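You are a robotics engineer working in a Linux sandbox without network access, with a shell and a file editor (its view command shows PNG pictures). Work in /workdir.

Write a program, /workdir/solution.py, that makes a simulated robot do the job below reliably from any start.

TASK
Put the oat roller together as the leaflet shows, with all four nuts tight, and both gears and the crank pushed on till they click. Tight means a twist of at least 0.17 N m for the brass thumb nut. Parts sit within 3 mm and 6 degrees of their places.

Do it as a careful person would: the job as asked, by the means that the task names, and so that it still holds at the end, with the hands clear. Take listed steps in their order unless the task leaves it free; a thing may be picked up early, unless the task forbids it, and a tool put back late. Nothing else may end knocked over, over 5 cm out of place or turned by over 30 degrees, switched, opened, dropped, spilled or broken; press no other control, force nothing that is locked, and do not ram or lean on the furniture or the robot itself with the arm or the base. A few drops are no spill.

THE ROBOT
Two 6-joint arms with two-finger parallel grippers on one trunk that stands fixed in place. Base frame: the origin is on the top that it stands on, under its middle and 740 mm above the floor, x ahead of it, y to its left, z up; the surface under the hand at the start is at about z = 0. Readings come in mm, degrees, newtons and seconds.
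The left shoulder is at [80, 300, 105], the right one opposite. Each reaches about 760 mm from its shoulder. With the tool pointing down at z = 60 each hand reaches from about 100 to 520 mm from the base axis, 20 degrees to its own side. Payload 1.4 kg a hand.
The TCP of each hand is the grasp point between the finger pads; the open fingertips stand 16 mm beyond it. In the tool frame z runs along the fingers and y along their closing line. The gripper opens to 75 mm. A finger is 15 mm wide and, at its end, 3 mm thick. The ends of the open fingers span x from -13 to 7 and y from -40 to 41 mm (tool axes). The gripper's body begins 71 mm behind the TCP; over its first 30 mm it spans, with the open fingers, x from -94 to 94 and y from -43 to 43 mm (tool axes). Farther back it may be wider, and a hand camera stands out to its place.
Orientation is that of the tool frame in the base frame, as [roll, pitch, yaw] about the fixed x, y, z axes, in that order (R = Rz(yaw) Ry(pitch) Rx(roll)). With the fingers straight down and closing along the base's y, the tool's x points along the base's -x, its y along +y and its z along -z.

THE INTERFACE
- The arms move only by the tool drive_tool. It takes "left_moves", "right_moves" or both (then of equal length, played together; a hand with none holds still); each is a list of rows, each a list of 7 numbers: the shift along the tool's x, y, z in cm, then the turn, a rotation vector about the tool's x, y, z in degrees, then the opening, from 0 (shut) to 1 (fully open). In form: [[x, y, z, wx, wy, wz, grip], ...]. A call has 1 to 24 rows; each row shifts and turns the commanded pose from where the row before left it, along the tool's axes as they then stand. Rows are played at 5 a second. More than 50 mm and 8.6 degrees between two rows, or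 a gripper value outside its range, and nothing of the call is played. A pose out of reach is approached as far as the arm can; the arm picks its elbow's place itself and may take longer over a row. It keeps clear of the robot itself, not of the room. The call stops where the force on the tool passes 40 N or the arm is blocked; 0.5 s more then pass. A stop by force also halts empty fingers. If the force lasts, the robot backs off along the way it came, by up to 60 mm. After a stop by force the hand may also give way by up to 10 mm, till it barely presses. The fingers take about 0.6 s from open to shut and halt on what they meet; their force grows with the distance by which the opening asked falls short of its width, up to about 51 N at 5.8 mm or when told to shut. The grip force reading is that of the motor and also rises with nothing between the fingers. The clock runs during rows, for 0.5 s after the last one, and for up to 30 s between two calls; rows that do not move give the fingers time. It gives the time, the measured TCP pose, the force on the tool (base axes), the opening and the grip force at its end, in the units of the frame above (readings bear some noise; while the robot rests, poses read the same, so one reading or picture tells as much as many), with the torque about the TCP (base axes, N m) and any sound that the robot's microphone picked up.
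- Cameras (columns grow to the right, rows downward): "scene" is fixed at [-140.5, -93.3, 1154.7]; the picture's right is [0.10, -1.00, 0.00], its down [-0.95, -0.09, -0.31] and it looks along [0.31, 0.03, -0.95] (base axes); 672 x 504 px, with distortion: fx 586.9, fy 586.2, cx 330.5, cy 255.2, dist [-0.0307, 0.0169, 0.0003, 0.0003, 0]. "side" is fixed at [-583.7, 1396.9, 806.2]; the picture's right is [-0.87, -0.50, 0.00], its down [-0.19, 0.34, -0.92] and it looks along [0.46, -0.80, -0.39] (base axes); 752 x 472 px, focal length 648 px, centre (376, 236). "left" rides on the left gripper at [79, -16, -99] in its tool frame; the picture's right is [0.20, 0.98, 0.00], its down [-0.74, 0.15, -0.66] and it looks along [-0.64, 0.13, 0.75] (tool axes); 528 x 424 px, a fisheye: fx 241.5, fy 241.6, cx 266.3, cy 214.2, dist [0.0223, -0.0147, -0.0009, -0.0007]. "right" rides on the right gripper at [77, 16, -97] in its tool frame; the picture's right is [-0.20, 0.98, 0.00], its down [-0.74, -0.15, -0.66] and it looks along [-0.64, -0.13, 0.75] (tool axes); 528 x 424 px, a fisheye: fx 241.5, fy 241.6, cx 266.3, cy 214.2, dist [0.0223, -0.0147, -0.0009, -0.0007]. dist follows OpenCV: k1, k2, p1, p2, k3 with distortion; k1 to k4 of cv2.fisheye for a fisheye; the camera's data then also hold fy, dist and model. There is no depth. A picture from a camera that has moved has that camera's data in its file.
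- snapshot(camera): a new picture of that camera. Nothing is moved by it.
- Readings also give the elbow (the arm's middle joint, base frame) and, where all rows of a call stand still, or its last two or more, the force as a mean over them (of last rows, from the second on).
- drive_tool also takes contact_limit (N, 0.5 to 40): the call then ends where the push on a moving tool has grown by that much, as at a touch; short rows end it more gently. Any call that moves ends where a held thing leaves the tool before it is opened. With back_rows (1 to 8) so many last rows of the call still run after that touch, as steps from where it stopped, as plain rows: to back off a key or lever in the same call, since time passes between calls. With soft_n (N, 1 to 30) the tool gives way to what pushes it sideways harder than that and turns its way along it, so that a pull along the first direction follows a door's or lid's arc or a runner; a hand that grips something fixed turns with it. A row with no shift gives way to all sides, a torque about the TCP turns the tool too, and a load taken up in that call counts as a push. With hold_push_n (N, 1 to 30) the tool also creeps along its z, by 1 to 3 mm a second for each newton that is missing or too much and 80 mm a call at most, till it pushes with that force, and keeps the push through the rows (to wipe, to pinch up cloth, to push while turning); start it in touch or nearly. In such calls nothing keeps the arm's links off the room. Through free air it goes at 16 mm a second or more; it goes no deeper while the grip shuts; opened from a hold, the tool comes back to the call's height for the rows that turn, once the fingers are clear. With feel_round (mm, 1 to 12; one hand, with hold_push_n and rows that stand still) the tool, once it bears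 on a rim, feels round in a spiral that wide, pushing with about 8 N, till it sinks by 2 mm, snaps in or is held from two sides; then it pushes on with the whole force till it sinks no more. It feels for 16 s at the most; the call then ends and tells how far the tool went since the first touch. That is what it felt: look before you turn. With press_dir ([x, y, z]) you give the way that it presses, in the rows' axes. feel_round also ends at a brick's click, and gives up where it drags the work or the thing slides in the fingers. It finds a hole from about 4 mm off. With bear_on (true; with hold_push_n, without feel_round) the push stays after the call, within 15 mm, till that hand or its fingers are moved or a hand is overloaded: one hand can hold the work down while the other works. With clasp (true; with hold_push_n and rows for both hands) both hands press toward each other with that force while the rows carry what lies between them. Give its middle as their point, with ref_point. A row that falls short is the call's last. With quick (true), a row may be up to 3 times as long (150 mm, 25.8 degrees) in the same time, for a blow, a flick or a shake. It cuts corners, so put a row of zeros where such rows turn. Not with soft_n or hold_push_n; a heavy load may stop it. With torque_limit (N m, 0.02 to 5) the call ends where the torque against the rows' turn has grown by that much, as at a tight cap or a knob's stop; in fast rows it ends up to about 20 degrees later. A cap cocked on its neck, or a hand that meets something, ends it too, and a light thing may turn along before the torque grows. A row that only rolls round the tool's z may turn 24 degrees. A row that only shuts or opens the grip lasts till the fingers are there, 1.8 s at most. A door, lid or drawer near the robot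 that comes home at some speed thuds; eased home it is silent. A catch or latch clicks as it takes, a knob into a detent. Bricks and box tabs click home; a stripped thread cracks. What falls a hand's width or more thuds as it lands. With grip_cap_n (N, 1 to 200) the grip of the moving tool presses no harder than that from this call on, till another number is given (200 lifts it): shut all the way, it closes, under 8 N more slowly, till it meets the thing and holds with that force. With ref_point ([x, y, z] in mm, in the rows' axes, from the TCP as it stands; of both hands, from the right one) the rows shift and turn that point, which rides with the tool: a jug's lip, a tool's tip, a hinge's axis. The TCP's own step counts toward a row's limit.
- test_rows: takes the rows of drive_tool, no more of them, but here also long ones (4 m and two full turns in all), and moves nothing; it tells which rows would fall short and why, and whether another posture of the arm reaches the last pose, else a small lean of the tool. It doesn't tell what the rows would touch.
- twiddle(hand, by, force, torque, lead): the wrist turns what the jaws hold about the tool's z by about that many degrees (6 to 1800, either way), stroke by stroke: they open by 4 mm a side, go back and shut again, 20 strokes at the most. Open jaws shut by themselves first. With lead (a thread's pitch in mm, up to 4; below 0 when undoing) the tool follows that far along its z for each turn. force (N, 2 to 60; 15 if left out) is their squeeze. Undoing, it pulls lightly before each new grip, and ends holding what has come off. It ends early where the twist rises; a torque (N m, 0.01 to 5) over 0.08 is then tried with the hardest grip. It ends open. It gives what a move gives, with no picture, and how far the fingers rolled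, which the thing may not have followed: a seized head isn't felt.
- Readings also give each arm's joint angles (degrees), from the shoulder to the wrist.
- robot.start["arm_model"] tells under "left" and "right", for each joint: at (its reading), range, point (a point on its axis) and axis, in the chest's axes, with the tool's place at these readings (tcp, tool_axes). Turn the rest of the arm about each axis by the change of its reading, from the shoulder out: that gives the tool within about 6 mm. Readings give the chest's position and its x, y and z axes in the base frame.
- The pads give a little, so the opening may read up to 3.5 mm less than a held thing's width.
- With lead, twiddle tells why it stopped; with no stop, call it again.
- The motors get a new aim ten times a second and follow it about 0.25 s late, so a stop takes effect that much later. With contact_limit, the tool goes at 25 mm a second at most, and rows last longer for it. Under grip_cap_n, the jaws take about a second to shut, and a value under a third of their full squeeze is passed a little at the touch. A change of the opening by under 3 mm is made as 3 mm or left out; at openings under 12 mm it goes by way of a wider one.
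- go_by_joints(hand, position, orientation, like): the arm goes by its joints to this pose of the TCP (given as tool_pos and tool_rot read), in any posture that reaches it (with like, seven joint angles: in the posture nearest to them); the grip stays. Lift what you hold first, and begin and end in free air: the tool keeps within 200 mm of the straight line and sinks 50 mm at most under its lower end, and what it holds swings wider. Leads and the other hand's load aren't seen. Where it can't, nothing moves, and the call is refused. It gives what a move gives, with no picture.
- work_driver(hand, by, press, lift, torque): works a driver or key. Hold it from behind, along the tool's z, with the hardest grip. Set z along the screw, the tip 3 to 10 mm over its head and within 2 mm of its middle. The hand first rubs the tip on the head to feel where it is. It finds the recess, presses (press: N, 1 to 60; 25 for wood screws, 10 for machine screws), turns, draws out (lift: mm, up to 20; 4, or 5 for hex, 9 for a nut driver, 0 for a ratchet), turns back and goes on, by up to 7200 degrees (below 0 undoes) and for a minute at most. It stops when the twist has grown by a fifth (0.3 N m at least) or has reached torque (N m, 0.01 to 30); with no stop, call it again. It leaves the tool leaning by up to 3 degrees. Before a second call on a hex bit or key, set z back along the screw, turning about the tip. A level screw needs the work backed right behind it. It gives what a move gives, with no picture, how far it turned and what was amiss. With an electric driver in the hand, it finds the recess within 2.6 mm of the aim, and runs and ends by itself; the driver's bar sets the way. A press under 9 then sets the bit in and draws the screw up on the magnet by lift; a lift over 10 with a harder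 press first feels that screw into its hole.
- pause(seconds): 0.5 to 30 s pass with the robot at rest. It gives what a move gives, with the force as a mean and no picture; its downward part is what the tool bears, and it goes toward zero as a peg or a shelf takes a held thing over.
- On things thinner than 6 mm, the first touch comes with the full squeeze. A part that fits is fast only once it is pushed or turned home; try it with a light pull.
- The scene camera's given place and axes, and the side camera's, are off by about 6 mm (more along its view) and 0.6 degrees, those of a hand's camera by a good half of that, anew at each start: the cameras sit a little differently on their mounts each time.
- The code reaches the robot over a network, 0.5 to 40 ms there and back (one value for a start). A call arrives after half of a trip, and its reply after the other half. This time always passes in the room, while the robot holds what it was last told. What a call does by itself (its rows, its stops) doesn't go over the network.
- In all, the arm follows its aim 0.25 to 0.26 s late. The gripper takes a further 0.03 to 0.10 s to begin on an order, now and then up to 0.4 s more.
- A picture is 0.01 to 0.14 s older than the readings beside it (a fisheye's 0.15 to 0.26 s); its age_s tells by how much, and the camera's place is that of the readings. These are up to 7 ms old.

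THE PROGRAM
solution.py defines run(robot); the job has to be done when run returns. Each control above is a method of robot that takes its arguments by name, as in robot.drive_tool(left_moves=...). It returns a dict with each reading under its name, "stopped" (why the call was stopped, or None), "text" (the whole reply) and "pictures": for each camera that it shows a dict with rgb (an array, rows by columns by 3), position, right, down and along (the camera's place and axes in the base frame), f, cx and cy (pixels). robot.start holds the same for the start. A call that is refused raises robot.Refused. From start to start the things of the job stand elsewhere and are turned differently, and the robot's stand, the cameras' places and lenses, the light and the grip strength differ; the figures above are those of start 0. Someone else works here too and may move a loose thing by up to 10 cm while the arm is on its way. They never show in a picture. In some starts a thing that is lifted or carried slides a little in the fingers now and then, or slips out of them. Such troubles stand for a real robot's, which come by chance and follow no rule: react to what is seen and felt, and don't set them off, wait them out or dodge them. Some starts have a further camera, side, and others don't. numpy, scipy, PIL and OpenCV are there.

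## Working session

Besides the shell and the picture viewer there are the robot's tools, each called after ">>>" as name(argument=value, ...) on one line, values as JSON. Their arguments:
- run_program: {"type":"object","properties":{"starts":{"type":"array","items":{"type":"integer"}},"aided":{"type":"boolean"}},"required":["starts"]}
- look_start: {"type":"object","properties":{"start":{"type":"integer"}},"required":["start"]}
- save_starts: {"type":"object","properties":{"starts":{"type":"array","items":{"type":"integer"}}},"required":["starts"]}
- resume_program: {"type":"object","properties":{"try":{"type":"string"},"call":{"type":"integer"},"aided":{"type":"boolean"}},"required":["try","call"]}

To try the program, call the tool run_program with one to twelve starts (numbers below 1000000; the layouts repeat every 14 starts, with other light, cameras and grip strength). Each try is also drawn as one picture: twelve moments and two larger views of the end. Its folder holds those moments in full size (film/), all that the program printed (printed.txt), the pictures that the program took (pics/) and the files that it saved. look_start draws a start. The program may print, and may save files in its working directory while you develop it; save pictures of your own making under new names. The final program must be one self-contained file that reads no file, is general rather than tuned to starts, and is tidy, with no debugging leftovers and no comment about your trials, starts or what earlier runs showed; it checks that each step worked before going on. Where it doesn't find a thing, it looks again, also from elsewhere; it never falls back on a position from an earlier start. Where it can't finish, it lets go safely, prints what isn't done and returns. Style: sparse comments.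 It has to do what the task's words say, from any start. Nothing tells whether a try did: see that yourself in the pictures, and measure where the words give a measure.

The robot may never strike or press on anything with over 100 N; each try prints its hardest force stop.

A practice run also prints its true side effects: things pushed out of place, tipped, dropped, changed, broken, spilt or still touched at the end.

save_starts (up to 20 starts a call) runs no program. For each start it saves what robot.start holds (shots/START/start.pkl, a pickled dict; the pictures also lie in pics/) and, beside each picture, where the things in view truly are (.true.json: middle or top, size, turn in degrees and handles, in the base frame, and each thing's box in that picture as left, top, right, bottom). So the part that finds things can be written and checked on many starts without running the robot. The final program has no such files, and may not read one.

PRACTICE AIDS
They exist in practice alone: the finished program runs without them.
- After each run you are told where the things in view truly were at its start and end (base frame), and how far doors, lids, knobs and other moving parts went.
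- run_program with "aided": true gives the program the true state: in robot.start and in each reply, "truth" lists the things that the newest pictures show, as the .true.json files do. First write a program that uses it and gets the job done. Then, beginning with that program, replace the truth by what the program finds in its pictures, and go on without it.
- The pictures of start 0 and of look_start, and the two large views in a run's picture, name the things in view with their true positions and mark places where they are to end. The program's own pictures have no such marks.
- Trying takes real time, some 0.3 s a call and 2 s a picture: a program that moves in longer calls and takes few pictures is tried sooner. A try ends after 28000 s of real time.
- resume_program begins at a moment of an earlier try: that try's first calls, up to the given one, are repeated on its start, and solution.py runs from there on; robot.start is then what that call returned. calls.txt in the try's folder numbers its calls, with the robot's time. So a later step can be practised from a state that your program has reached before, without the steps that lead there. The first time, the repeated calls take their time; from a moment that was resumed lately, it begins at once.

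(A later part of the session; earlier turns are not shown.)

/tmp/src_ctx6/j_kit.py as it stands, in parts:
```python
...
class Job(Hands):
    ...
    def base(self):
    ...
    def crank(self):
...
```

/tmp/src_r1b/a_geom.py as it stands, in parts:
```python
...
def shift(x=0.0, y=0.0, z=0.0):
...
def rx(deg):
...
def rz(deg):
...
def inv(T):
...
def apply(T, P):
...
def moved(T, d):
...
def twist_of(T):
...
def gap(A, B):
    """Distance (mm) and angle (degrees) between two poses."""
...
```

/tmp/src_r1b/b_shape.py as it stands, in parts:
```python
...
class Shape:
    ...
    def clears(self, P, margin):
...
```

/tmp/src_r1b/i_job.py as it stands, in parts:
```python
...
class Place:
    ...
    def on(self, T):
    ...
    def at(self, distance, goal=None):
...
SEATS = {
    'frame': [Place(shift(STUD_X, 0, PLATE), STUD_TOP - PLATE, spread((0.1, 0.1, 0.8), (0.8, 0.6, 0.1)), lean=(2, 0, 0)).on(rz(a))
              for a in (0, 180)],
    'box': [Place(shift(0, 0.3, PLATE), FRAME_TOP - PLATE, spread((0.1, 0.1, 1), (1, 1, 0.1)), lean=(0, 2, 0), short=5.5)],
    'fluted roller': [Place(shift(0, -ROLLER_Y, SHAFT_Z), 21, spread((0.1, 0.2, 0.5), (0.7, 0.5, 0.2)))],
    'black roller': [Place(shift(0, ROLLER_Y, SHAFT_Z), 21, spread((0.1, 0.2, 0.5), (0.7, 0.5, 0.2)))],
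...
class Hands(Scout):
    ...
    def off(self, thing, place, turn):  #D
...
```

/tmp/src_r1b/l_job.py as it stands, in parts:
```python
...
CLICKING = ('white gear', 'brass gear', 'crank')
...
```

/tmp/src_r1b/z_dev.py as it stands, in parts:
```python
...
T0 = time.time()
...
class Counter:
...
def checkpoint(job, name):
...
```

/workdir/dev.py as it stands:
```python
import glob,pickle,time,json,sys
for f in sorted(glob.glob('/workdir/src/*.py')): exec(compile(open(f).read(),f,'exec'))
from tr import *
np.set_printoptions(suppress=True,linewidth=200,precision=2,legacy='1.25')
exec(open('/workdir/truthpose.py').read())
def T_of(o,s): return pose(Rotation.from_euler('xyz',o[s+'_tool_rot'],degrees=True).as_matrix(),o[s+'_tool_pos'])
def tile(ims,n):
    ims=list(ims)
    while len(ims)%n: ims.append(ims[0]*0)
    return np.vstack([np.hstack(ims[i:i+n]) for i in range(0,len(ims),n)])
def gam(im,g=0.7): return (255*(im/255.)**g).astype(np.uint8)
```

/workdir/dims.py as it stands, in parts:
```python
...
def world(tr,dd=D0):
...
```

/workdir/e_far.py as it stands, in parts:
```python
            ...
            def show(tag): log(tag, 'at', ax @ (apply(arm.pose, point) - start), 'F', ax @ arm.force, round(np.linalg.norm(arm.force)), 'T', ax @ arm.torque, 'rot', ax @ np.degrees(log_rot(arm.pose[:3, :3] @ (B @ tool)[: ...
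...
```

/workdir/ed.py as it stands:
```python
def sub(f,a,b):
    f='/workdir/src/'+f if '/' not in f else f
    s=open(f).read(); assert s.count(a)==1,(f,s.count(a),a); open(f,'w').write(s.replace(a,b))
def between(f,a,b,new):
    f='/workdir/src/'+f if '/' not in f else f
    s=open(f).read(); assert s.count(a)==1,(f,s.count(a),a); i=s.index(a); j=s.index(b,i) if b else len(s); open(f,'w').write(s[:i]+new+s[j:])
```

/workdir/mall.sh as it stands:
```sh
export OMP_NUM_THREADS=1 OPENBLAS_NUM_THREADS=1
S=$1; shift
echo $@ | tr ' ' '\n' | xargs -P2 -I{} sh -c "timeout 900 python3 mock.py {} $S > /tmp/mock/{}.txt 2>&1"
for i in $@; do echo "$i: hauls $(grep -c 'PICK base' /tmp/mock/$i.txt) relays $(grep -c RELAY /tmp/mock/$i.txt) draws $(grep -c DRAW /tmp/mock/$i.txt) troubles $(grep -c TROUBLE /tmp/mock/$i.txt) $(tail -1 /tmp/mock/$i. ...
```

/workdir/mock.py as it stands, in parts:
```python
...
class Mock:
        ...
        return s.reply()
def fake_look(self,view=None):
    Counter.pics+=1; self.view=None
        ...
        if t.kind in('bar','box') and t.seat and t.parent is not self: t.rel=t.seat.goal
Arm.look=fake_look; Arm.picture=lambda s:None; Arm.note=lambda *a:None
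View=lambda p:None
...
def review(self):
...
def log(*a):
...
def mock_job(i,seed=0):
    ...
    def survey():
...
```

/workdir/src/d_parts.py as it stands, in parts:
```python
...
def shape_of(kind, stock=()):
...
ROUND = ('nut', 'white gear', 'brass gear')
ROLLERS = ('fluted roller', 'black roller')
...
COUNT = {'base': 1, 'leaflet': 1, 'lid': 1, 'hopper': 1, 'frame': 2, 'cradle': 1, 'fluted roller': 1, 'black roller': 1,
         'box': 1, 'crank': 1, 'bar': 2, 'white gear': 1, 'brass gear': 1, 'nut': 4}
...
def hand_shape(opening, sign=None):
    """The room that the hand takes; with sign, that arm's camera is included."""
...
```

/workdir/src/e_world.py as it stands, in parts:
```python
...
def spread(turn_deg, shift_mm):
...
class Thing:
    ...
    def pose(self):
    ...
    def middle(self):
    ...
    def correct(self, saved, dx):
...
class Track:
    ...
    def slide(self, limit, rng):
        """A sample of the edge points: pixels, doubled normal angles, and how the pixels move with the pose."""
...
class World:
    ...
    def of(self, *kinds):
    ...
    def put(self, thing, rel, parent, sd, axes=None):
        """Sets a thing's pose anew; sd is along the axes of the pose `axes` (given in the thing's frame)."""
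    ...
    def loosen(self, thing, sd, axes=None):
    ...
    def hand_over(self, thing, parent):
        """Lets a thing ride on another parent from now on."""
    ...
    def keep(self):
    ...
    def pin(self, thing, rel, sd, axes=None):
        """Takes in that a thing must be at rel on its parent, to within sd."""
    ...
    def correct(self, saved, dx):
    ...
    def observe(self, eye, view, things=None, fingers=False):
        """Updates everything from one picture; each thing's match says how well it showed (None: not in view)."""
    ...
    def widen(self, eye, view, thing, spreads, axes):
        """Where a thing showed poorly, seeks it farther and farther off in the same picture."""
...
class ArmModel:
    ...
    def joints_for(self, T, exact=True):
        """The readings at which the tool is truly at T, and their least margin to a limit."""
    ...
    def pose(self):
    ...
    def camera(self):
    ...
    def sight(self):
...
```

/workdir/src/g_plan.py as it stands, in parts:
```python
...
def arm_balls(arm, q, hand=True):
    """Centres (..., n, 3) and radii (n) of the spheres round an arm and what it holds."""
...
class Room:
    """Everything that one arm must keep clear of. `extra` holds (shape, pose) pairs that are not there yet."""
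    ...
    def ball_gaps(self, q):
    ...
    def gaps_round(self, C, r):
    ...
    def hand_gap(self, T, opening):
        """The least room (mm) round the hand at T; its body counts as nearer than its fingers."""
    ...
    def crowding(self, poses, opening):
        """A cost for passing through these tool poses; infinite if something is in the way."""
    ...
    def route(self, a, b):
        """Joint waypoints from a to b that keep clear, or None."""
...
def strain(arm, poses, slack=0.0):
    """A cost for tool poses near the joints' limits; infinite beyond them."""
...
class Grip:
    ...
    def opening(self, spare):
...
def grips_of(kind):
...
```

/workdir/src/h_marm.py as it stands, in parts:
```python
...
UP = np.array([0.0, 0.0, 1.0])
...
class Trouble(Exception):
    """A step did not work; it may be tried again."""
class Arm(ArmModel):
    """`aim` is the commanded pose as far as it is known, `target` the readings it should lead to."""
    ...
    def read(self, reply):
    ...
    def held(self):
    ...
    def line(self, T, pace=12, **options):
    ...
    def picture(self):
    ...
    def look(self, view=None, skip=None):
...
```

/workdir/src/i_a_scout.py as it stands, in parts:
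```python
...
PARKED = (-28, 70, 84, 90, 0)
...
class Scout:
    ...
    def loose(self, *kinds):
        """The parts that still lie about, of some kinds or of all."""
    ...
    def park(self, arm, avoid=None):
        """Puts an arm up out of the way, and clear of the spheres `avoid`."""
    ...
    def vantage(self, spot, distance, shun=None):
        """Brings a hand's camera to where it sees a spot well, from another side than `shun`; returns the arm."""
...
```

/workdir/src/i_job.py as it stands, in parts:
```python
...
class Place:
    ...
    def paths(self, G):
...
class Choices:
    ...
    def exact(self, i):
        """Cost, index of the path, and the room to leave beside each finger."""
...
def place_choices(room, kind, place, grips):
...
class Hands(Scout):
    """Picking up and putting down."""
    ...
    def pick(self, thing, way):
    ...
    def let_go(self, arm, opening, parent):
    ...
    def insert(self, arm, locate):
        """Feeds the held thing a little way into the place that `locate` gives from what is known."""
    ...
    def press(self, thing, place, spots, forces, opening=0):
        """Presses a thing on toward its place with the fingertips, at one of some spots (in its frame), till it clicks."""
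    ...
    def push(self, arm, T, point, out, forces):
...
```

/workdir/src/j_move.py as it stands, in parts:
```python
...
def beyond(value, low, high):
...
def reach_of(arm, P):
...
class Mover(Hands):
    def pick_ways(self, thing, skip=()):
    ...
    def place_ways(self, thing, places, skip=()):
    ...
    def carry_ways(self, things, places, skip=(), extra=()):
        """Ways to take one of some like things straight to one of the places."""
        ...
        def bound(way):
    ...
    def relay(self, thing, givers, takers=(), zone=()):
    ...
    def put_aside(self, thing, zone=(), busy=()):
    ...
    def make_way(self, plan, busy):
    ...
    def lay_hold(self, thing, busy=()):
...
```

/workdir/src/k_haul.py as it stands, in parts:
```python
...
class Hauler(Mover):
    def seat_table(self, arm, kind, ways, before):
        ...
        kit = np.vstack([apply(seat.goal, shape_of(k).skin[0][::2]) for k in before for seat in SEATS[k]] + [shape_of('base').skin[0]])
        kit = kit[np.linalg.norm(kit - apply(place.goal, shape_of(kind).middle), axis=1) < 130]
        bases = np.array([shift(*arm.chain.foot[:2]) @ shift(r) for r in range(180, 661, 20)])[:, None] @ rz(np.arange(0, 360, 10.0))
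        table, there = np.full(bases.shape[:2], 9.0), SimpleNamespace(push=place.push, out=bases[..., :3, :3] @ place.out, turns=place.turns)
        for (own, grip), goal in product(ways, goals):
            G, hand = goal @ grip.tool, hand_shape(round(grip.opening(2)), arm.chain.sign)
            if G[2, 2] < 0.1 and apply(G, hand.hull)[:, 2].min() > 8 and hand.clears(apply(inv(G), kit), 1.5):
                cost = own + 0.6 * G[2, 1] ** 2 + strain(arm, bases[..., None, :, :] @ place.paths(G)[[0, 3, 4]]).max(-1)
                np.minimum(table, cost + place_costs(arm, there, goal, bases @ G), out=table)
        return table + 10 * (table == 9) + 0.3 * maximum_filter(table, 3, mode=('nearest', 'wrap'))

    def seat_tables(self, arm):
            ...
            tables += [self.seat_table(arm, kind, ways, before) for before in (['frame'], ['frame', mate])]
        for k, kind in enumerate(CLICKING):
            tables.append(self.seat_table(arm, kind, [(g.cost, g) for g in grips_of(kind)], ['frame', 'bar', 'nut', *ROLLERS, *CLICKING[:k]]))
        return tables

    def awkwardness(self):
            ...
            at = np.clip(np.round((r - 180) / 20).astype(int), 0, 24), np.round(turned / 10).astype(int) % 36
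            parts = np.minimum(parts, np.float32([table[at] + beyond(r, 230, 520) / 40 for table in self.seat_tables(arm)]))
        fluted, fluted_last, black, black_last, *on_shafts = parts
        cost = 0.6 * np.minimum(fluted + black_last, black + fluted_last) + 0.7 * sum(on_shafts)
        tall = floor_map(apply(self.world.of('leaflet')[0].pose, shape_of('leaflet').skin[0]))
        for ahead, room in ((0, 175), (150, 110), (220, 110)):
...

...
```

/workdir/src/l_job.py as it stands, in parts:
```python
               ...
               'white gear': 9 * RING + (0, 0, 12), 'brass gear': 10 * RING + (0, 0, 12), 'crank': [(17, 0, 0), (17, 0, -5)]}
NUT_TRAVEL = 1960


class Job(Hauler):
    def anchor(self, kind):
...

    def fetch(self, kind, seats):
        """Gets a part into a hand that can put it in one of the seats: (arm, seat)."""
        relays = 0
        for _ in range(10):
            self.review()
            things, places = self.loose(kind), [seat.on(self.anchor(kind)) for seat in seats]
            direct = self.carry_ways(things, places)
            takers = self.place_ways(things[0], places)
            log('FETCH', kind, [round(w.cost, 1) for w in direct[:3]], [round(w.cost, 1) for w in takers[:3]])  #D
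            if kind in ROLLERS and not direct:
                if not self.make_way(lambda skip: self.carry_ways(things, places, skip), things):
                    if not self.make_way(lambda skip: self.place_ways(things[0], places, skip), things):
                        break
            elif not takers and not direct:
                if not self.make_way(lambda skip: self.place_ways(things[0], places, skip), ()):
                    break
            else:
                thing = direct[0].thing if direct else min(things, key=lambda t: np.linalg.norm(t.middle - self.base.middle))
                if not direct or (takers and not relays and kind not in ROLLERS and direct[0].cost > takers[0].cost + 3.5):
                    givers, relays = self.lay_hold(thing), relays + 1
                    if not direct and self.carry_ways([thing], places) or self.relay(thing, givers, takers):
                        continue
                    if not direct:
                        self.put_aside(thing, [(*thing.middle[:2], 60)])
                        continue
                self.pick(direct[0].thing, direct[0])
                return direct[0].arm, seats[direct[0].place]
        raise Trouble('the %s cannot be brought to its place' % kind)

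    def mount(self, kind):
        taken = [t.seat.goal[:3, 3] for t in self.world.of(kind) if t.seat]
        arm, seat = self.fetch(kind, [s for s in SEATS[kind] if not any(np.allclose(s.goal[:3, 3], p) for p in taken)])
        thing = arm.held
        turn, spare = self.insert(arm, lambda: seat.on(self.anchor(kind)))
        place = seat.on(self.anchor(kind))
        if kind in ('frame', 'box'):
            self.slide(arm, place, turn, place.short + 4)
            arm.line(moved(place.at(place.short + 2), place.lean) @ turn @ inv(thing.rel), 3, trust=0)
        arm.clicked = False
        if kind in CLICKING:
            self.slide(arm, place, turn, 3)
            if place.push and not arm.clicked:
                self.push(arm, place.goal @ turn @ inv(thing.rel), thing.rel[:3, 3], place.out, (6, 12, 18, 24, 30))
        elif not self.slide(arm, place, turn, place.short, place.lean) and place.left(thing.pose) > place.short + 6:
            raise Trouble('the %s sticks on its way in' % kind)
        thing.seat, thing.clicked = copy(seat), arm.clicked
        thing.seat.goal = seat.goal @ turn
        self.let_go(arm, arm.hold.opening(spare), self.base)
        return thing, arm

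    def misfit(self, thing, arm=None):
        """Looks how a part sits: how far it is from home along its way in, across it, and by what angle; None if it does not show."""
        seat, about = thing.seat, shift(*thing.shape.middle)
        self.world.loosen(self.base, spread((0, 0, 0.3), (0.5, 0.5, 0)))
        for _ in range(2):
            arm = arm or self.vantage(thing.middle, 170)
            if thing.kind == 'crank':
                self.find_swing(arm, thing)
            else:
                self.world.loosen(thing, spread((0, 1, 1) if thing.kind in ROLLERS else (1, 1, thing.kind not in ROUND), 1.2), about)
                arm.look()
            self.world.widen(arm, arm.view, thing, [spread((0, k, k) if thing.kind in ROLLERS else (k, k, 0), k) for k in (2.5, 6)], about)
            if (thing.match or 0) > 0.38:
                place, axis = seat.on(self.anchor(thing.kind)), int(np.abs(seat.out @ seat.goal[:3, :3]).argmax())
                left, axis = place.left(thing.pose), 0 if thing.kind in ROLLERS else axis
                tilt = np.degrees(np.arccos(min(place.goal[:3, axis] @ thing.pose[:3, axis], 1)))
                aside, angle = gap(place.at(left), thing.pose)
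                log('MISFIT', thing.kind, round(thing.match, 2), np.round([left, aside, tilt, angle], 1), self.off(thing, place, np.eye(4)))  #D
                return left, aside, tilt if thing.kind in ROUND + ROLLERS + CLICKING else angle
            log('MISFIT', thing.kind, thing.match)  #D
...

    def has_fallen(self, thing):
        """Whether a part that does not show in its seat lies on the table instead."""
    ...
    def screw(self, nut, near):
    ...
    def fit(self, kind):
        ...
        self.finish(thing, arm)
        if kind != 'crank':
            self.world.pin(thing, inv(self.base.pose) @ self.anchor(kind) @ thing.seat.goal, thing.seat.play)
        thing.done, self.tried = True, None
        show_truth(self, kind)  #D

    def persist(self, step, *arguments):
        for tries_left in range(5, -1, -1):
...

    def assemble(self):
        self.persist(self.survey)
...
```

```bash
cd /workdir; cat > /tmp/p3.py <<'E'
import sys; sys.path.insert(0,'/workdir')
from ed import *
f='l_job.py'
between(f,"    def mount(self","    def has_fallen",'''    def mount(self, kind):
        taken = [t.seat.goal[:3, 3] for t in self.world.of(kind) if t.seat]
        arm, seat = self.fetch(kind, [s for s in SEATS[kind] if not any(np.allclose(s.goal[:3, 3], p) for p in taken)])
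        thing, arm.clicked = arm.held, False
        turn, spare = self.insert(arm, lambda: seat.on(self.anchor(kind)))
        place = seat.on(self.anchor(kind))
        if kind == 'box':
            self.lower_box(arm, place, turn, spare)
        elif kind in CLICKING:
            self.push_on(arm, place, turn)
        else:
            if kind == 'frame':
                self.slide(arm, place, turn, 4, within=3.5)
                arm.line(moved(place.at(2), place.lean) @ turn @ inv(thing.rel), 3, trust=0)
            if not self.slide(arm, place, turn, place.short, place.lean) and place.left(thing.pose) > place.short + 6:
                raise Trouble('the %s sticks on its way in' % kind)
        thing.seat, thing.clicked = copy(seat), arm.clicked
        thing.seat.goal = moved(seat.goal, seat.home) @ (np.eye(4) if kind == 'crank' else turn)
        self.let_go(arm, arm.hold.opening(spare), self.base)
        return thing, arm

    def lower_box(self, arm, place, turn, spare):
        """Brings the box down clear of the back stop, as far as the hand allows, and then up against it."""
        room, tool = Room(arm, alone=True), turn @ inv(arm.held.rel)
        clear = [d for d in (0.5, 3) if room.crowding(place.at(d, moved(place.goal, place.home) @ tool)[None], arm.hold.opening(spare)) < np.inf]
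        short = min(clear + [place.short])
        if not self.slide(arm, place, turn, short + 1.5, within=2.5):
            raise Trouble('the box sticks on its way in')
        arm.line(moved(place.at(short), place.lean) @ tool, 2, trust=0, rest=3)

    def push_on(self, arm, place, turn):
        """Slides the held part along its shaft and pushes till it clicks, or as hard as the wrist can."""
        thing = arm.held
        if not arm.clicked:
            self.slide(arm, place, turn, 3.5, within=2.5)
        if place.left(thing.pose) > 8:
            raise Trouble('the %s sticks on its shaft' % thing.kind)
        if not arm.clicked:
            self.push(arm, place.goal @ turn @ inv(thing.rel), thing.rel[:3, 3], place.out, (6, 12, 18, 24, 30))

    def inspect(self, arm, thing):
        """Fits a part that was put in to a new picture, starting from each of the ways in which it may sit."""
        home, view = thing.seat.on(inv(self.base.pose) @ self.anchor(thing.kind)), View(arm.picture())
        arm.look(view, thing)
        sd = np.hypot(home.play, spread(0.8, 0.3 + 1.7 * np.abs(home.out @ home.goal[:3, :3])))
        guesses, trials = [home.goal, thing.rel, home.at(4), home.at(8)], []
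        if thing.kind == 'crank':
            swing = twist_of(inv(home.goal) @ thing.rel)[0]
            guesses, sd[0] = [home.at(d) @ rx(np.degrees(swing) * k) for d in (0, 3.5) for k in (1, 0.5, 0)], 0.12
        for T in guesses:
            saved, P = self.world.keep(), self.world.P.copy()
            self.world.put(thing, T, self.base, sd)
            self.world.observe(arm, view, [thing])
            trials.append(((thing.match or 0) + 0.03 * (not trials), thing.match, self.world.keep(), self.world.P))
            self.world.P = P
            self.world.correct(saved, np.zeros(len(P)))
        _, thing.match, saved, self.world.P = max(trials, key=lambda trial: trial[0])
        self.world.correct(saved, np.zeros(len(self.world.P)))
        log('inspect', np.round([t[0] for t in trials], 2))  #D
        wider = [spread((0, k, k) if thing.kind in ROLLERS else (k, k, k * (thing.kind not in ROUND)), k) for k in (2.5, 6)]
        self.world.widen(arm, view, thing, wider, shift(*thing.shape.middle))

    def misfit(self, thing):
        """How far a part is from home along its way in and across it, and by what angle."""
        kind, place = thing.kind, thing.seat.on(self.anchor(thing.kind))
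        axis = 0 if kind in (*ROLLERS, 'crank') else 2
        tilt = np.degrees(np.arccos(min(place.goal[:3, axis] @ thing.pose[:3, axis], 1)))
        aside, angle = gap(place.at(place.left(thing.pose)), thing.pose)
        log('MISFIT', kind, thing.match, np.round([place.left(thing.pose), aside, tilt, angle], 1), self.off(thing, place, np.eye(4)))  #D
        return place.left(thing.pose), aside, angle if kind in ('box', 'hopper', 'lid') else tilt

    def sits(self, thing):
        left, aside, angle = self.misfit(thing)
        return left < 2 and aside < ASIDE.get(thing.kind, 5) and angle < (8 if thing.kind in ROUND else 4.5)

    def check(self, thing, arm):
        """Looks how a part sits, from more sides if that is in doubt; False if it does not show."""
        self.world.loosen(self.base, spread((0, 0, 0.3), (0.5, 0.5, 0)))
        sights, shun, before = [], None, thing.rel
        for _ in range(3):
            arm, thing.rel = arm or self.vantage(thing.middle, 170, shun), before
            self.inspect(arm, thing)
            if (thing.match or 0) > 0.42:
                fine = self.sits(thing) or thing.kind == 'nut' and not thing.clicked and self.misfit(thing)[1] < 2.5
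                if fine and thing.match > 0.55:
                    return True
                sights.append((thing.match + 0.08 * fine, thing.rel))
                if len(sights) > 1:
                    break
            shun, arm = arm.camera[:3, 3], None
        thing.rel = max(sights, key=lambda sight: sight[0])[1] if sights else before
        return bool(sights)

    def finish(self, thing, arm):
        """Checks that a part is home, and presses or screws it home or takes it up again if it is not."""
        kind, seat = thing.kind, thing.seat
        for tries in range(5):
            if not self.check(thing, arm):
                if self.has_fallen(thing):
                    break
                thing.rel = seat.goal
            (left, aside, angle), place = self.misfit(thing), seat.on(self.anchor(kind))
            if self.sits(thing) and (thing.clicked or kind not in (*CLICKING, 'nut') or kind in CLICKING and tries > 1):
                return
            if kind == 'nut' and aside < 5:
                arm = self.screw(thing, arm)
            elif kind == 'box' and left < 2 and angle < 4.5 and tries < 2:
                arm = self.shove(thing, place.goal, (0, -77.5, 22), -self.base.pose[:3, 1])
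            elif kind in PRESS_SPOTS and aside < 5:
                spots = np.array(PRESS_SPOTS[kind], float)
                heights = apply(thing.rel, spots) @ seat.out
                forces = (8, 16, 24, 32, 40, 48) if kind in CLICKING else (5, 10 + 5 * tries)
                arm = self.press(thing, place, spots[heights > heights.max() - 1.2], forces, 14 * (kind in ROUND))
                thing.clicked |= arm.clicked
            else:
                self.take_out(thing, place)
                break
        raise Trouble('the %s does not sit right' % kind)

    def take_out(self, thing, place):
        self.world.hand_over(thing, None)
        thing.seat = None
        for way in self.pick_ways(thing)[:1]:
            self.pick(thing, way)
            way.arm.place = place

    def hang(self, crank):
        """Swings the crank down to hang straight."""
        for _ in range(3):
            swing = twist_of(inv(crank.seat.goal) @ crank.rel)[0]
            log('SWING', np.degrees(swing))  #D
            if abs(np.degrees(swing)) < 3:
                return
            side, goal = np.sign(swing), crank.pose @ rx(-np.degrees(swing))
            self.check(crank, self.shove(crank, goal, (44, 11 * side, -55), side * goal[:3, 1]))

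''')
sub(f,"""NUT_TRAVEL = 1960
""","""ASIDE = {'box': 2.2, 'fluted roller': 2.8, 'black roller': 2.8, 'hopper': 2.8, 'lid': 2.8}
NUT_TRAVEL = 1960
""")
sub(f,"""        if kind != 'crank':
            self.world.pin(thing, inv(self.base.pose) @ self.anchor(kind) @ thing.seat.goal, thing.seat.play)
        thing.done, self.tried = True, None
""","""        thing.done, self.tried = True, None
        if kind != 'crank':
            self.world.pin(thing, inv(self.base.pose) @ self.anchor(kind) @ thing.seat.goal, thing.seat.play)
""")
sub(f,"""                    if not direct:
                        self.put_aside(thing, [(*thing.middle[:2], 60)])
                        continue
""","""                    if not direct and relays > 3:
                        break
                    if not direct:
                        self.put_aside(thing, [(*thing.middle[:2], 60)])
                        continue
""")
between(f,"    def assemble(self",None,'''    def steps(self):
        yield self.survey,
        yield self.bring_base,
        for kinds in (('frame', 'box'), None, ('bar', 'nut', *CLICKING, 'hopper', 'lid')):
            for kind in kinds or self.roller_order():
                yield from [(self.fit, kind)] * COUNT[kind]
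                if kind == 'crank':
                    yield self.hang, *self.world.of(kind)

    def assemble(self):
        for step in self.steps():
            self.persist(*step)
''')
sub('/workdir/mock.py',"def fake_look(self,view=None):","def fake_look(self,view=None,skip=None):")
sub('/workdir/mock.py',"Arm.look=fake_look;","""def fake_inspect(self,arm,thing):
    fake_look(arm); thing.match=0.9
    if thing.kind=='crank' and getattr(thing,'shoved',0): thing.rel=thing.seat.goal
_shove=Hands.shove
def shove(self,thing,*a):
    thing.shoved=1; return _shove(self,thing,*a)
Job.inspect=fake_inspect; Hands.shove=shove
Arm.look=fake_look;""")
E
python3 /tmp/p3.py; cat > e.py <<'E'


def run(robot):
    robot = Counter(robot)
    job = Job(robot)
    log('cwd', os.getcwd(), os.cpu_count())
    for f, *a in job.steps():
        if time.time() - T0 > TIME_CAP: break
        name = a[0] if a and isinstance(a[0], str) else f.__name__
        if name in ('white gear', 'crank') or name == 'nut' and not any(t.done for t in job.world.of('nut')): checkpoint(job, name.split()[0])
        try:
            job.persist(f, *a); log('STEP OK', name, 'clock', Counter.last.get('clock'))
        except Exception:
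            log('STEP FAILED', name, traceback.format_exc()[-600:])
            if name in ('survey', 'frame', *ROLLERS): break
    for arm in job.arms:
        with suppress(Exception): job.park(arm)
    log('END')


TIME_CAP = 7000
E
timeout 570 sh mall.sh 0 1 4 7 8
```

```text
1: hauls 2 relays 33 draws 0 troubles 6 FAILED the white gear cannot be brought to its place pics 188 rows 3818 calls 411 cpu 90
4: hauls 0 relays 2 draws 0 troubles 6 FAILED the white gear does not sit right pics 198 rows 6495 calls 578 cpu 133
7: hauls 4 relays 2 draws 0 troubles 6 FAILED the box cannot be brought to its place pics 49 rows 792 calls 96 cpu 15
8: hauls 4 relays 3 draws 2 troubles 6 FAILED the white gear does not sit right pics 226 rows 4599 calls 517 cpu 72
```

```bash
cd /workdir; grep -vE "CARRY" /tmp/mock/1.txt | cut -c1-190 | head -42; echo; grep -A8 -m1 "FETCH box" /tmp/mock/7.txt | cut -c1-200; grep ROUTE /tmp/mock/7.txt | cut -c1-200;  echo; grep -A10 -m1 "FETCH white" /tmp/mock/4.txt | cut -c1-200
```

```text
2 10.0 ROUTE 7.8 [21, 77] from [ 343.    227.   -125.01] to [304.37 141.3  -76.02] 5.7 5.7 []
2 10.3 PICK base left [343. 227.   0.] tool z [ 0.5  -0.04 -0.87] x [-0.86  0.08 -0.5 ] centre [-39. -42. 100.] cost 0.3 1.29 6
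11 10.7 ROUTE 6.8 [77] from [ 311.42  233.92 -110.83] to [304.37 141.3  -76.02] 5.7 5.7 []
11 10.7 PICK base right [311. 234.   0.] tool z [ 0.25  0.66 -0.71] x [-0.25 -0.66 -0.71] centre [ 39. -42. 100.] cost 0.67 1.96 6
23 11.1 ROUTE 5.7 [] from [304.37 141.3  -76.02] to [304.37 141.3  -76.02] 5.7 5.7 []
23 11.3 FETCH frame [1.9, 2.3] [1.0, 1.1, 1.2]
23 11.3 PICK frame left [528. 154.   0.] tool z [ 0.47 -0.44 -0.77] x [-0.56  0.52 -0.64] centre [ 0.  0. 71.] cost 0.53 1.94 6
38 11.8 FETCH frame [] [1.0, 1.1, 1.2]
38 12.1 RELAY frame [653. 359.  41.] 8 11 [152. -78.]
38 12.1 PICK frame left [648. 363.   0.] tool z [ 0.47  0.56 -0.68] x [-0.44 -0.52 -0.73] centre [ 0.  0. 71.] cost 0.73 1.89 6
49 12.8 FETCH frame [2.6, 6.2] [1.0, 1.1, 1.2]
49 12.8 PICK frame right [152. -78.   0.] tool z [ 0.71  0.41 -0.57] x [-0.5  -0.29 -0.82] centre [ 0.  0. 71.] cost 1.0 2.57 6
66 13.3 FETCH box [1.9] [0.7, 0.8, 1.0]
66 13.3 PICK box left [453.  23.   0.] tool z [-0.04 -0.26 -0.97] x [-0.13 -0.96  0.26] centre [  0.  -70.5  22. ] cost 0.07 1.94 6
81 17.4 ORDER ('fluted roller', 'black roller') [1.1, 2.8]
81 19.0 ORDER ('black roller', 'fluted roller') [1.0, 2.2]
81 19.4 FETCH black roller [1.0, 1.1] [0.4, 0.6, 0.6]
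81 19.4 PICK black roller left [162.  32.  26.] tool z [-0.2  -0.17 -0.97] x [ 0.73  0.63 -0.26] centre [0. 0. 0.] cost 0.07 0.98 6
93 22.4 FETCH fluted roller [2.2, 2.8] [1.4, 1.5, 1.6]
93 22.4 PICK fluted roller left [123.  77.  26.] tool z [-0.2  -0.17 -0.97] x [ 0.73  0.63 -0.26] centre [-8.  0.  0.] cost 0.34 2.18 6
105 23.8 FETCH bar [1.9, 2.0, 2.2] [0.7, 0.7, 0.8]
105 23.8 PICK bar left [304. 498.   0.] tool z [ 0.29  0.37 -0.88] x [-0.54 -0.7  -0.47] centre [ 0.  0. 18.] cost 0.46 1.91 6
118 24.6 FETCH bar [2.2] [0.7, 0.8, 0.8]
118 24.6 PICK bar left [589. 205.   0.] tool z [ 0.35 -0.31 -0.88] x [-0.66  0.59 -0.47] centre [ 0.  0. 18.] cost 0.46 2.24 6
130 25.7 FETCH nut [1.4, 1.4, 1.4] [0.7, 0.7, 0.8]
130 25.7 PICK nut left [387. 394.   0.] tool z [ 0.24  0.1  -0.97] x [-0.89 -0.38 -0.26] centre [ 0.  0. 11.] cost 0.37 1.37 6
144 26.5 ARC left 19 [ 0.  0. -1.]
166 27.1 FETCH nut [1.5, 1.5, 1.6] [0.7, 0.8, 0.8]
166 27.1 PICK nut left [585. 423.   0.] tool z [ 0.5   0.05 -0.87] x [-0.86 -0.09 -0.5 ] centre [ 0.  0. 11.] cost 0.6 1.52 6
179 27.7 ARC left 19 [ 0.13  0.22 -0.97]
200 28.3 FETCH nut [1.7, 1.8, 2.0] [0.7, 0.8, 0.8]
200 28.3 PICK nut left [608. 482.   0.] tool z [ 0.48  0.13 -0.87] x [-0.84 -0.22 -0.5 ] centre [ 0.  0. 11.] cost 0.6 1.73 6
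214 28.7 ARC left 19 [-0.  0. -1.]
235 29.0 FETCH nut [2.1] [0.8, 0.8, 0.9]
235 29.0 PICK nut left [681. 239.   0.] tool z [ 0.64 -0.   -0.77] x [-0.77 -0.   -0.64] centre [ 0.  0. 11.] cost 0.83 2.05 6
248 29.4 ARC left 19 [ 0.  0. -1.]
269 30.1 FETCH white gear [] [5.0]
269 31.0 RELAY white gear [ -56. -104.    6.] 15 1 None
269 31.6 RELAY white gear [ -56. -104.    6.] 15 0 [172. -96.]
269 31.6 PICK white gear right [ -56. -104.    0.] tool z [ 0.  0. -1.] x [ 0.87 -0.48  0.  ] centre [0. 0. 9.] cost 0.3 0.86 6
270 39.5 TROUBLE Trouble('no clear way for the right arm') 
270 40.0 FETCH white gear [] [5.0]

91 14.4 FETCH box [] []
91 14.5 TROUBLE Trouble('the box cannot be brought to its place') 
92 14.6 FETCH box [] []
92 14.7 TROUBLE Trouble('the box cannot be brought to its place') 
93 14.8 FETCH box [] []
93 14.8 TROUBLE Trouble('the box cannot be brought to its place') 
94 15.0 FETCH box [] []
94 15.0 TROUBLE Trouble('the box cannot be brought to its place') 
95 15.1 FETCH box [] []
2 6.6 ROUTE 17.2 [38, 46, 106, 80] from [ 703. -115.   42.] to [435.57 -33.57 113.15] 8.0 6.9 ['hopper', 'box']
12 8.4 ROUTE 15.7 [38, 46, 106, 80] from [ 703. -115.   42.] to [435.57 -33.57 113.15] 8.0 6.9 ['box']
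23 9.7 ROUTE 14.2 [38, 46, 106, 80] from [ 703. -115.   42.] to [435.57 -33.57 113.15] 8.0 6.9 []
35 10.7 ROUTE 11.2 [46, 106, 80] from [596.5  -67.78  28.69] to [435.57 -33.56 113.15] 8.0 6.9 []
45 11.5 ROUTE 10.1 [106, 80] from [531.28 -91.78  46.89] to [435.58 -33.56 113.15] 8.0 6.9 []
54 12.1 ROUTE 9.0 [80] from [ 478.95 -103.23   73.62] to [435.58 -33.56 113.15] 8.0 6.9 []
63 12.6 ROUTE 8.0 [] from [435.58 -33.55 113.15] to [435.58 -33.55 113.15] 8.0 6.9 []

244 23.2 FETCH white gear [] [4.8, 5.3, 6.3]
244 24.3 RELAY white gear [ 368. -297.    6.] 8 3 [172.  24.]
244 24.3 PICK white gear right [ 368. -297.    0.] tool z [ 0.26  0.04 -0.97] x [-0.95 -0.15 -0.26] centre [0. 0. 9.] cost 0.37 0.96 6
249 24.6 CARRY white gear 0.6 tool z [ 0.09  0.24 -0.97]
255 25.7 FETCH white gear [5.6] [4.8, 5.3, 6.3]
255 25.7 PICK white gear left [172.  24.   0.] tool z [-0.39 -0.31 -0.87] x [-0.67 -0.55  0.5 ] centre [0. 0. 9.] cost 0.6 5.65 6
261 25.8 CARRY white gear 4.2 tool z [ 0.86 -0.5  -0.13]
271 29.5 POISE right 1.7809671824910178 [ 0.91 -0.13 -0.39] [-1.    0.02  0.  ]
280 33.5 POISE right 1.7809671824910178 [ 0.91 -0.13 -0.39] [-1.    0.02  0.  ]
290 36.3 POISE right 1.7809671824910178 [ 0.91 -0.13 -0.39] [-1.    0.02  0.  ]
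300 39.0 POISE right 1.7809671824910178 [ 0.91 -0.13 -0.39] [-1.    0.02  0.  ]
```

```bash
cd /workdir; export OMP_NUM_THREADS=1 OPENBLAS_NUM_THREADS=1; python3 - <<'E'
import sys; sys.path.insert(0,'/workdir')
from ed import *
sub('/workdir/mock.py',"    if thing.kind=='crank' and getattr(thing,'shoved',0): thing.rel=thing.seat.goal\n","""    if thing.kind in CLICKING[:2] or getattr(thing,'shoved',0): thing.rel=thing.seat.goal
    elif thing.kind=='crank': thing.rel=moved(thing.rel,thing.seat.goal[:3,3]-thing.rel[:3,3])
""")
E
cat > /tmp/w3.py <<'E'
exec(open('/workdir/mock.py').read().split("if __name__")[0])
job=mock_job(4); a=job.arms[1]
t0=time.time(); tabs=job.seat_tables(a); print(time.time()-t0)
for name,t in zip(CLICKING,tabs[4:]):
    print(name, 'turn',list(range(60,310,20)))
    for i in range(4,24,2): print(180+20*i,' '.join('%4.1f'%min(v,9.9) if v<9.9 else '   .' for v in t[i,6:31:2]))
E
python3 /tmp/w3.py; grep -h "FETCH white\|FETCH brass" runs/022_*/log.txt | cut -c1-100 | head
```

```text
5.10493016242981
white gear turn [60, 80, 100, 120, 140, 160, 180, 200, 220, 240, 260, 280, 300]
260    .  7.1  4.3  2.6  2.1  3.1  3.2  2.2  2.0  3.4    .    .    .
300    .  6.5  3.4  2.0  2.1  4.9  3.2  1.8  1.7  2.5    .    .    .
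340    .  5.0  3.1  1.8  2.3  4.7  3.2  1.7  1.9  2.2  4.8    .    .
380    .  4.4  2.4  1.8  2.0  4.5  3.2  1.7  1.7  2.0  3.7  9.1    .
420    .  4.0  2.3  1.8  1.7  3.1  3.0  1.7  1.6  2.0  3.2  7.7    .
460    .  3.8  2.2  1.7  1.4  2.2  2.4  1.6  1.3  1.9  3.0  7.4    .
500    .  5.3  2.3  1.7  1.1  1.7  1.8  1.3  1.1  1.9  3.0  7.2    .
540    .  6.0  2.3  1.6  1.0  1.4  1.4  1.1  1.0  1.8  2.9  5.8    .
580    .  5.8  2.5  1.5  0.9  1.1  1.2  0.9  0.9  1.7  2.9  6.6    .
620    .  6.6  3.2  1.4  0.8  1.0  1.0  0.8  0.8  1.6  3.1  7.4    .
brass gear turn [60, 80, 100, 120, 140, 160, 180, 200, 220, 240, 260, 280, 300]
260    .    .    .    .  4.7    .  5.2  2.7  6.3  2.6  4.3  7.1    .
300    .    .    .    .  4.7  4.6  3.2  5.6    .  2.2  3.4  6.5    .
340    .    .    .  4.7  4.1  4.6  3.2  5.8    .  2.3  3.1  5.0    .
380    .  9.1  6.6  4.7  1.7  2.3  3.3  5.5  5.3  2.1  2.4  4.4    .
420    .  7.7  4.5  2.7  1.7  2.1  3.1  5.2  3.4  2.0  2.3  4.1    .
460    .  7.4  4.1  2.2  1.8  2.0  2.7  4.0  2.6  2.0  2.2  5.4    .
500    .  7.2  3.7  1.9  1.6  1.9  2.3  2.6  2.1  1.9  2.3  5.4    .
540    .  5.8  3.2  1.7  1.5  1.7  2.1  2.2  1.8  1.8  2.4  6.0    .
580    .  6.6  3.0  1.6  1.4  1.5  1.9  2.0  1.6  1.7  2.5  6.9    .
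620    .    .  3.2  1.5  1.3  1.3  1.6  1.6  1.4  1.6  3.2  7.0    .
crank turn [60, 80, 100, 120, 140, 160, 180, 200, 220, 240, 260, 280, 300]
260  3.7  3.8  4.7  5.7  7.2  4.4  5.8  3.4  2.9  4.5  4.6  3.8  2.8
300  3.8  3.9  4.6  6.3  7.0  4.1  5.0  2.9  2.9  4.4  4.5  3.8  3.7
340  3.8  3.9  4.6  6.1  6.6  4.2  4.4  2.7  2.9  4.2  4.3  3.9  3.7
380  3.7  3.9  4.5  5.7  5.6  4.1  4.1  2.6  3.7  4.0  4.1  3.9  3.6
420  3.8  3.9  4.3  5.3  5.1  3.9  4.2  2.6  3.8  3.9  4.0  3.8  3.5
460  3.8  3.9  4.1  4.7  4.5  3.8  4.1  2.6  3.7  3.8  3.9  3.8  3.5
500  3.8  3.8  4.0  4.3  4.2  3.9  4.2  2.6  3.7  3.7  3.9  3.7  3.5
540  3.9  3.8  3.9  4.1  4.2  3.9  4.1  2.6  3.6  3.7  3.8  3.7  3.5
580  4.0  3.9  3.9  4.0  4.1  3.9  4.1  2.7  3.6  3.7  3.8  3.7  3.7
620  4.5  3.9  3.9  4.1  4.1  3.9  4.0  3.0  3.6  3.7  3.7  3.7  5.7
446 2639 FETCH white gear [] [5.3, 5.4, 5.5]
448 2716 FETCH white gear [] [5.3, 5.4, 5.5]
449 2783 FETCH white gear [] [5.2, 5.4, 5.5]
450 2860 FETCH white gear [] [5.3, 5.4, 5.5]
451 2942 FETCH white gear [] [5.3, 5.4, 5.5]
452 3015 FETCH white gear [] [5.3, 5.4, 5.5]
453 3093 FETCH brass gear [] [4.6, 4.6, 5.4]
469 3195 FETCH brass gear [] [4.6, 4.6, 5.4]
487 3303 FETCH brass gear [] [4.6, 4.6, 5.4]
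507 3416 FETCH brass gear [] [4.6, 4.6, 5.4]
```

```bash
cd /workdir; export OMP_NUM_THREADS=1 OPENBLAS_NUM_THREADS=1; cat > /tmp/w4.py <<'E'
exec(open('/workdir/mock.py').read().split("if __name__")[0])
job=mock_job(1); W=job.world
for a in job.arms: a.q=a.target=np.r_[-45,PARKED]
def build(B,upto):
    for t in W.things: t.lost=t.kind not in('base',)
    job.base.rel=B
    for k in upto:
        for t,s in zip(W.of(k),SEATS[k]): W.put(t,s.goal,job.base,spread(1,1))
a=job.arms[1]
for r,tn in ((453,227),(380,200),(380,140),(460,180),(340,120)):
  B=shift(*a.chain.foot[:2])@rz(40)@shift(r)@rz(tn)
  for kind,pre in (('white gear',[]),('brass gear',['white gear'])):
    build(B,['frame','box',*ROLLERS,'bar','nut']+pre)
    room=Room(a,alone=True); place=SEATS[kind][0].on(B); gs=grips_of(kind)
    ch=place_choices(room,kind,place,gs)
    out=[]
    for i in np.argsort(ch.bound)[:3]:
        c,j,sp=ch.exact(i); j0=np.argmin(ch.costs[i]+strain(a,ch.paths[i]).max(-1)); P=ch.paths[i][j0]
        C,rr=arm_balls(a,a.joints_for(P,False)[0],False); g=room.gaps_round(C,rr)
        out.append('bound %.1f exact %.1f sp %s handgap %s link %.0f(%d) z%s'%(ch.bound[i],c,sp,[round(room.hand_gap(T,gs[i].opening(2)),1) for T in P[:3]],g.min(),g.min(0).argmin(),np.round(inv(B)[:3,:3]@P[0][:3,2],1)))
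    print(r,tn,kind,*out,sep='\n    ')
E
python3 /tmp/w4.py
```

```text
453
    227
    white gear
    bound 1.0 exact 1.6 sp 3.5 handgap [3.2, 8.4, 11.9] link 20(0) z[-1.   0.2 -0.1]
    bound 1.0 exact 2.2 sp 3.5 handgap [0.5, 5.1, 12.0] link 20(0) z[-1.   0.2 -0.1]
    bound 1.0 exact 2.0 sp 3.5 handgap [-0.0, 1.5, 4.1] link 20(0) z[-1.  -0.  -0.3]
453
    227
    brass gear
    bound 1.0 exact 2.7 sp 3.5 handgap [-2.5, 2.6, 6.8] link 20(0) z[-1.  -0.  -0.3]
    bound 1.0 exact 2.6 sp 3.5 handgap [-2.0, 5.5, 9.4] link 20(0) z[-1.  -0.  -0.3]
    bound 1.0 exact 1.4 sp 3.5 handgap [1.0, 9.8, 11.3] link 20(0) z[-1.   0.2 -0.1]
380
    200
    white gear
    bound 1.1 exact 1.5 sp 3.5 handgap [4.4, 4.4, 7.6] link 20(0) z[-1.  -0.1 -0.2]
    bound 1.1 exact 1.8 sp 3.5 handgap [2.8, 3.7, 7.2] link 20(0) z[-1.  -0.1 -0.2]
    bound 1.7 exact 2.2 sp 3.5 handgap [4.3, 8.4, 12.0] link 20(0) z[-0.9 -0.4 -0.4]
380
    200
    brass gear
    bound 1.2 exact inf sp 2 handgap [-1.5, 5.4, 9.4] link 20(0) z[-1.  -0.2 -0.2]
    bound 1.2 exact inf sp 2 handgap [-2.4, 2.7, 6.7] link 20(0) z[-1.  -0.2 -0.2]
    bound 1.8 exact inf sp 2 handgap [-2.1, 5.8, 6.3] link 20(0) z[-0.9 -0.4 -0.3]
380
    140
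    white gear
    bound 0.9 exact 2.1 sp 3.5 handgap [-0.0, 1.5, 4.1] link 20(0) z[-1.  -0.  -0.3]
    bound 0.9 exact 1.8 sp 3.5 handgap [0.8, 2.7, 4.6] link 20(0) z[-1.  -0.  -0.3]
    bound 1.2 exact 1.6 sp 3.5 handgap [4.9, 9.7, 12.0] link 20(0) z[-1.  -0.2 -0.1]
380
    140
    brass gear
    bound 1.0 exact 2.4 sp 3.5 handgap [1.6, 5.0, 5.9] link 8(13) z[-1.  -0.2 -0.1]
    bound 1.0 exact inf sp 2 handgap [-2.5, 2.6, 6.8] link 20(0) z[-1.  -0.  -0.3]
    bound 1.0 exact inf sp 2 handgap [2.0, 5.4, 8.4] link 6(13) z[-1.  -0.2 -0.1]
460
    180
    white gear
    bound 1.5 exact 2.2 sp 3.5 handgap [2.9, 8.4, 12.0] link 20(0) z[-1.  -0.2 -0.2]
    bound 1.5 exact 1.8 sp 3.5 handgap [5.5, 8.8, 12.0] link 20(0) z[-1.  -0.2 -0.2]
    bound 1.8 exact 2.3 sp 3.5 handgap [4.2, 9.6, 12.0] link 20(0) z[-0.9 -0.4 -0.3]
460
    180
    brass gear
    bound 1.6 exact 2.7 sp 3.5 handgap [-0.8, 5.5, 11.0] link 20(0) z[-1.   0.2 -0.2]
    bound 1.6 exact 2.6 sp 3.5 handgap [-0.8, 8.5, 11.4] link 20(0) z[-1.   0.2 -0.2]
    bound 1.9 exact 2.6 sp 3.5 handgap [3.0, 11.3, 11.3] link 20(0) z[-0.9  0.4 -0.3]
340
    120
    white gear
    bound 0.7 exact 3.2 sp 2 handgap [1.2, 2.3, 5.6] link 15(14) z[-0.9 -0.1 -0.5]
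    bound 0.7 exact 1.9 sp 3.5 handgap [1.9, 2.7, 6.9] link 12(14) z[-0.9 -0.1 -0.5]
    bound 1.0 exact inf sp 2 handgap [-0.7, -0.2, 6.8] link -17(14) z[-1.  -0.1 -0.2]
340
    120
    brass gear
    bound 0.7 exact inf sp 2 handgap [-1.8, 1.6, 3.3] link 14(13) z[-0.9 -0.1 -0.5]
    bound 0.7 exact inf sp 2 handgap [-1.8, 3.2, 5.2] link 11(13) z[-0.9 -0.1 -0.5]
    bound 1.1 exact 2.8 sp 3.5 handgap [-1.8, 2.9, 3.3] link 20(0) z[-0.8 -0.2 -0.6]
```

```bash
cd /workdir; export OMP_NUM_THREADS=1 OPENBLAS_NUM_THREADS=1; cat > /tmp/p4.py <<'E'
import sys; sys.path.insert(0,'/workdir')
from ed import *
f='k_haul.py'
sub(f,"""for the parts on their shafts.\"\"\"""","""for the other awkward parts.\"\"\"""")
sub(f,"""        for k, kind in enumerate(CLICKING):
            tables.append(self.seat_table(arm, kind, [(g.cost, g) for g in grips_of(kind)], ['frame', 'bar', 'nut', *ROLLERS, *CLICKING[:k]]))
""","""        for kind in ('box', *CLICKING):
            tables.append(self.seat_table(arm, kind, [(g.cost, g) for g in grips_of(kind)], list(SEATS)[:list(SEATS).index(kind)]))
""")
sub(f,"""table[at] + beyond(r, 230, 520) / 40 for""","""table[at] + beyond(r, 260, 470) / 40 for""")
sub(f,"""        fluted, fluted_last, black, black_last, *on_shafts = parts
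        cost = 0.6 * np.minimum(fluted + black_last, black + fluted_last) + 0.7 * sum(on_shafts)
""","""        fluted, fluted_last, black, black_last, *others = parts
        cost = 0.6 * (np.minimum(fluted + black_last, black + fluted_last) + sum(others))
        cost += (beyond(np.min([reach_of(arm, P) for arm in self.arms], 0), 0, 440) / 25) ** 2
""")
sub(f,"""            G, hand = goal @ grip.tool, hand_shape(round(grip.opening(2)), arm.chain.sign)
            if G[2, 2] < 0.1 and apply(G, hand.hull)[:, 2].min() > 8 and hand.clears(apply(inv(G), kit), 1.5):
                cost = own + 0.6 * G[2, 1] ** 2 + strain(arm, bases[..., None, :, :] @ place.paths(G)[[0, 3, 4]]).max(-1)
""","""            G, hand = goal @ grip.tool, hand_shape(round(grip.opening(2)), arm.chain.sign)
            path = place.paths(G)
            if G[2, 2] < 0.1 and apply(G, hand.hull)[:, 2].min() > 8 and all(hand.clears(apply(inv(T), kit), 1.5) for T in path[:3]):
                cost = own + 0.6 * G[2, 1] ** 2 + strain(arm, bases[..., None, :, :] @ path[[0, 3, 4]]).max(-1)
""")
sub(f,"""        kit = kit[np.linalg.norm(kit - apply(place.goal, shape_of(kind).middle), axis=1) < 130]
""","""        kit = kit[np.linalg.norm(kit - apply(place.goal, shape_of(kind).middle), axis=1) < 140]
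""")
f='l_job.py'
between(f,"    def fetch(self","    def mount(self",'''    def fetch(self, kind, seats):
        """Gets a part into a hand that can put it in one of the seats: (arm, seat)."""
        relays = cleared = 0
        for _ in range(12):
            self.review()
            things, places = self.loose(kind), [seat.on(self.anchor(kind)) for seat in seats]
            direct, takers = self.carry_ways(things, places), self.place_ways(things[0], places)
            log('FETCH', kind, [round(w.cost, 1) for w in direct[:3]], [round(w.cost, 1) for w in takers[:3]])  #D
            least = takers[0].cost if takers else np.inf

            def easier(skip):
                return [way for way in self.place_ways(things[0], places, skip) if way.cost < least - 1.3]

            if kind in ROLLERS and not direct:
                if not self.make_way(lambda skip: self.carry_ways(things, places, skip), things) and not self.make_way(easier, things):
                    break
            elif least > 3.2 + cleared and self.make_way(easier, ()):
                cleared += 1
            elif not takers and not direct:
                break
            else:
                thing = direct[0].thing if direct else min(things, key=lambda t: np.linalg.norm(t.middle - self.base.middle))
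                if not direct or (not relays and kind not in ROLLERS and direct[0].cost > least + 3.5):
                    givers, relays = self.lay_hold(thing), relays + 1
                    if not direct and self.carry_ways([thing], places) or self.relay(thing, givers, takers):
                        continue
                    if not direct and relays > 3:
                        break
                    if not direct:
                        self.put_aside(thing, [(*thing.middle[:2], 60)])
                        continue
                self.pick(direct[0].thing, direct[0])
                return direct[0].arm, seats[direct[0].place]
        raise Trouble('the %s cannot be brought to its place' % kind)

''')
E
python3 /tmp/p4.py; cat > /tmp/w5.py <<'E'
exec(open('/workdir/mock.py').read().split("if __name__")[0])
job=mock_job(1); job.survey(); t=job.world.of('white gear')[0]
for way in job.pick_ways(t)[:6]:
    a=way.arm; G=way.path[0]; q=a.joints_for(G@shift(z=-42))[0]; a.grip=way.grip.opening(6)
    room=Room(a); g=room.ball_gaps(q[None])[0]; t0=time.time(); r=room.route(a.target,q)
    print(a.side,round(way.cost,1),np.round(G[:3,2],1),np.round(q),'gaps',np.round(np.sort(g)[:4]),np.argsort(g)[:4],'route',None if r is None else len(r),round(time.time()-t0,1))
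    if r is None:
        for dz in (40,80,120,160): 
            q2,m=a.joints_for(moved(G@shift(z=-42),dz*UP)); g=room.ball_gaps(q2[None])[0]; print('   ',dz,np.round(q2),round(float(m)),np.round(np.sort(g)[:3]),np.argsort(g)[:3])
E
python3 /tmp/w5.py
```

```text
right 0.9 [ 0.  0. -1.] [125.   1. 118.  62.  90. -26.] gaps [12. 13. 14. 16.] [79 14 78 11] route None 8.3
    40 [125.  -1. 110.  71.  90. -26.] 17 [3. 6. 9.] [14 79 51]
    80 [125.  -1. 101.  80.  90. -26.] 8 [-7.  1.  2.] [14 51 79]
    120 [125.   0.  91.  89.  90. -26.] -1 [-15.  -4.  -3.] [14 51 52]
    160 [125.   3.  78.  99.  90. -26.] -11 [-24. -11.  -7.] [14 25 26]
right 0.9 [ 0.  0. -1.] [128.  -1. 120.  61.  90. -38.] gaps [18. 20. 20. 20.] [106 107   0   1] route 3 4.4
right 1.1 [ 0.2  0.2 -1. ] [146.  -7. 130.  60. 105. -79.] gaps [20. 20. 20. 20.] [0 1 2 3] route None 8.7
    40 [146.  -9. 122.  70. 105. -79.] 18 [20. 20. 20.] [0 1 2]
    80 [146. -10. 114.  79. 105. -79.] 9 [20. 20. 20.] [0 1 2]
    120 [146.  -9. 104.  88. 105. -79.] 0 [20. 20. 20.] [0 1 2]
    160 [146.  -7.  93.  97. 105. -79.] -9 [20. 20. 20.] [0 1 2]
left 1.1 [ 0.  0. -1.] [100.  34.  73.  72.  90.  86.] gaps [ 7. 11. 14. 15.] [ 14  11 105  10] route None 9.3
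    40 [100.  35.  64.  81.  90.  86.] 7 [-17.  -7.  -3.] [14 11 10]
    80 [100.  37.  51.  92.  90.  86.] -4 [-42. -13.  -9.] [14 11 10]
    120 [100.  45.  27. 108.  90.  86.] -20 [-59. -13. -11.] [14 12 55]
    160 [100.  48.  14. 118.  90.  86.] -30 [-51.   1.   3.] [ 14  56 130]
left 1.1 [ 0.  0. -1.] [100.  35.  74.  72.  90.  86.] gaps [ 8. 12. 14. 16.] [ 14  11 105  10] route 4 6.0
left 1.3 [-0.3  0.1 -1. ] [93. 38. 72. 73. 75. 78.] gaps [-3. 15. 19. 20.] [14 11 10  0] route 2 0.0
```

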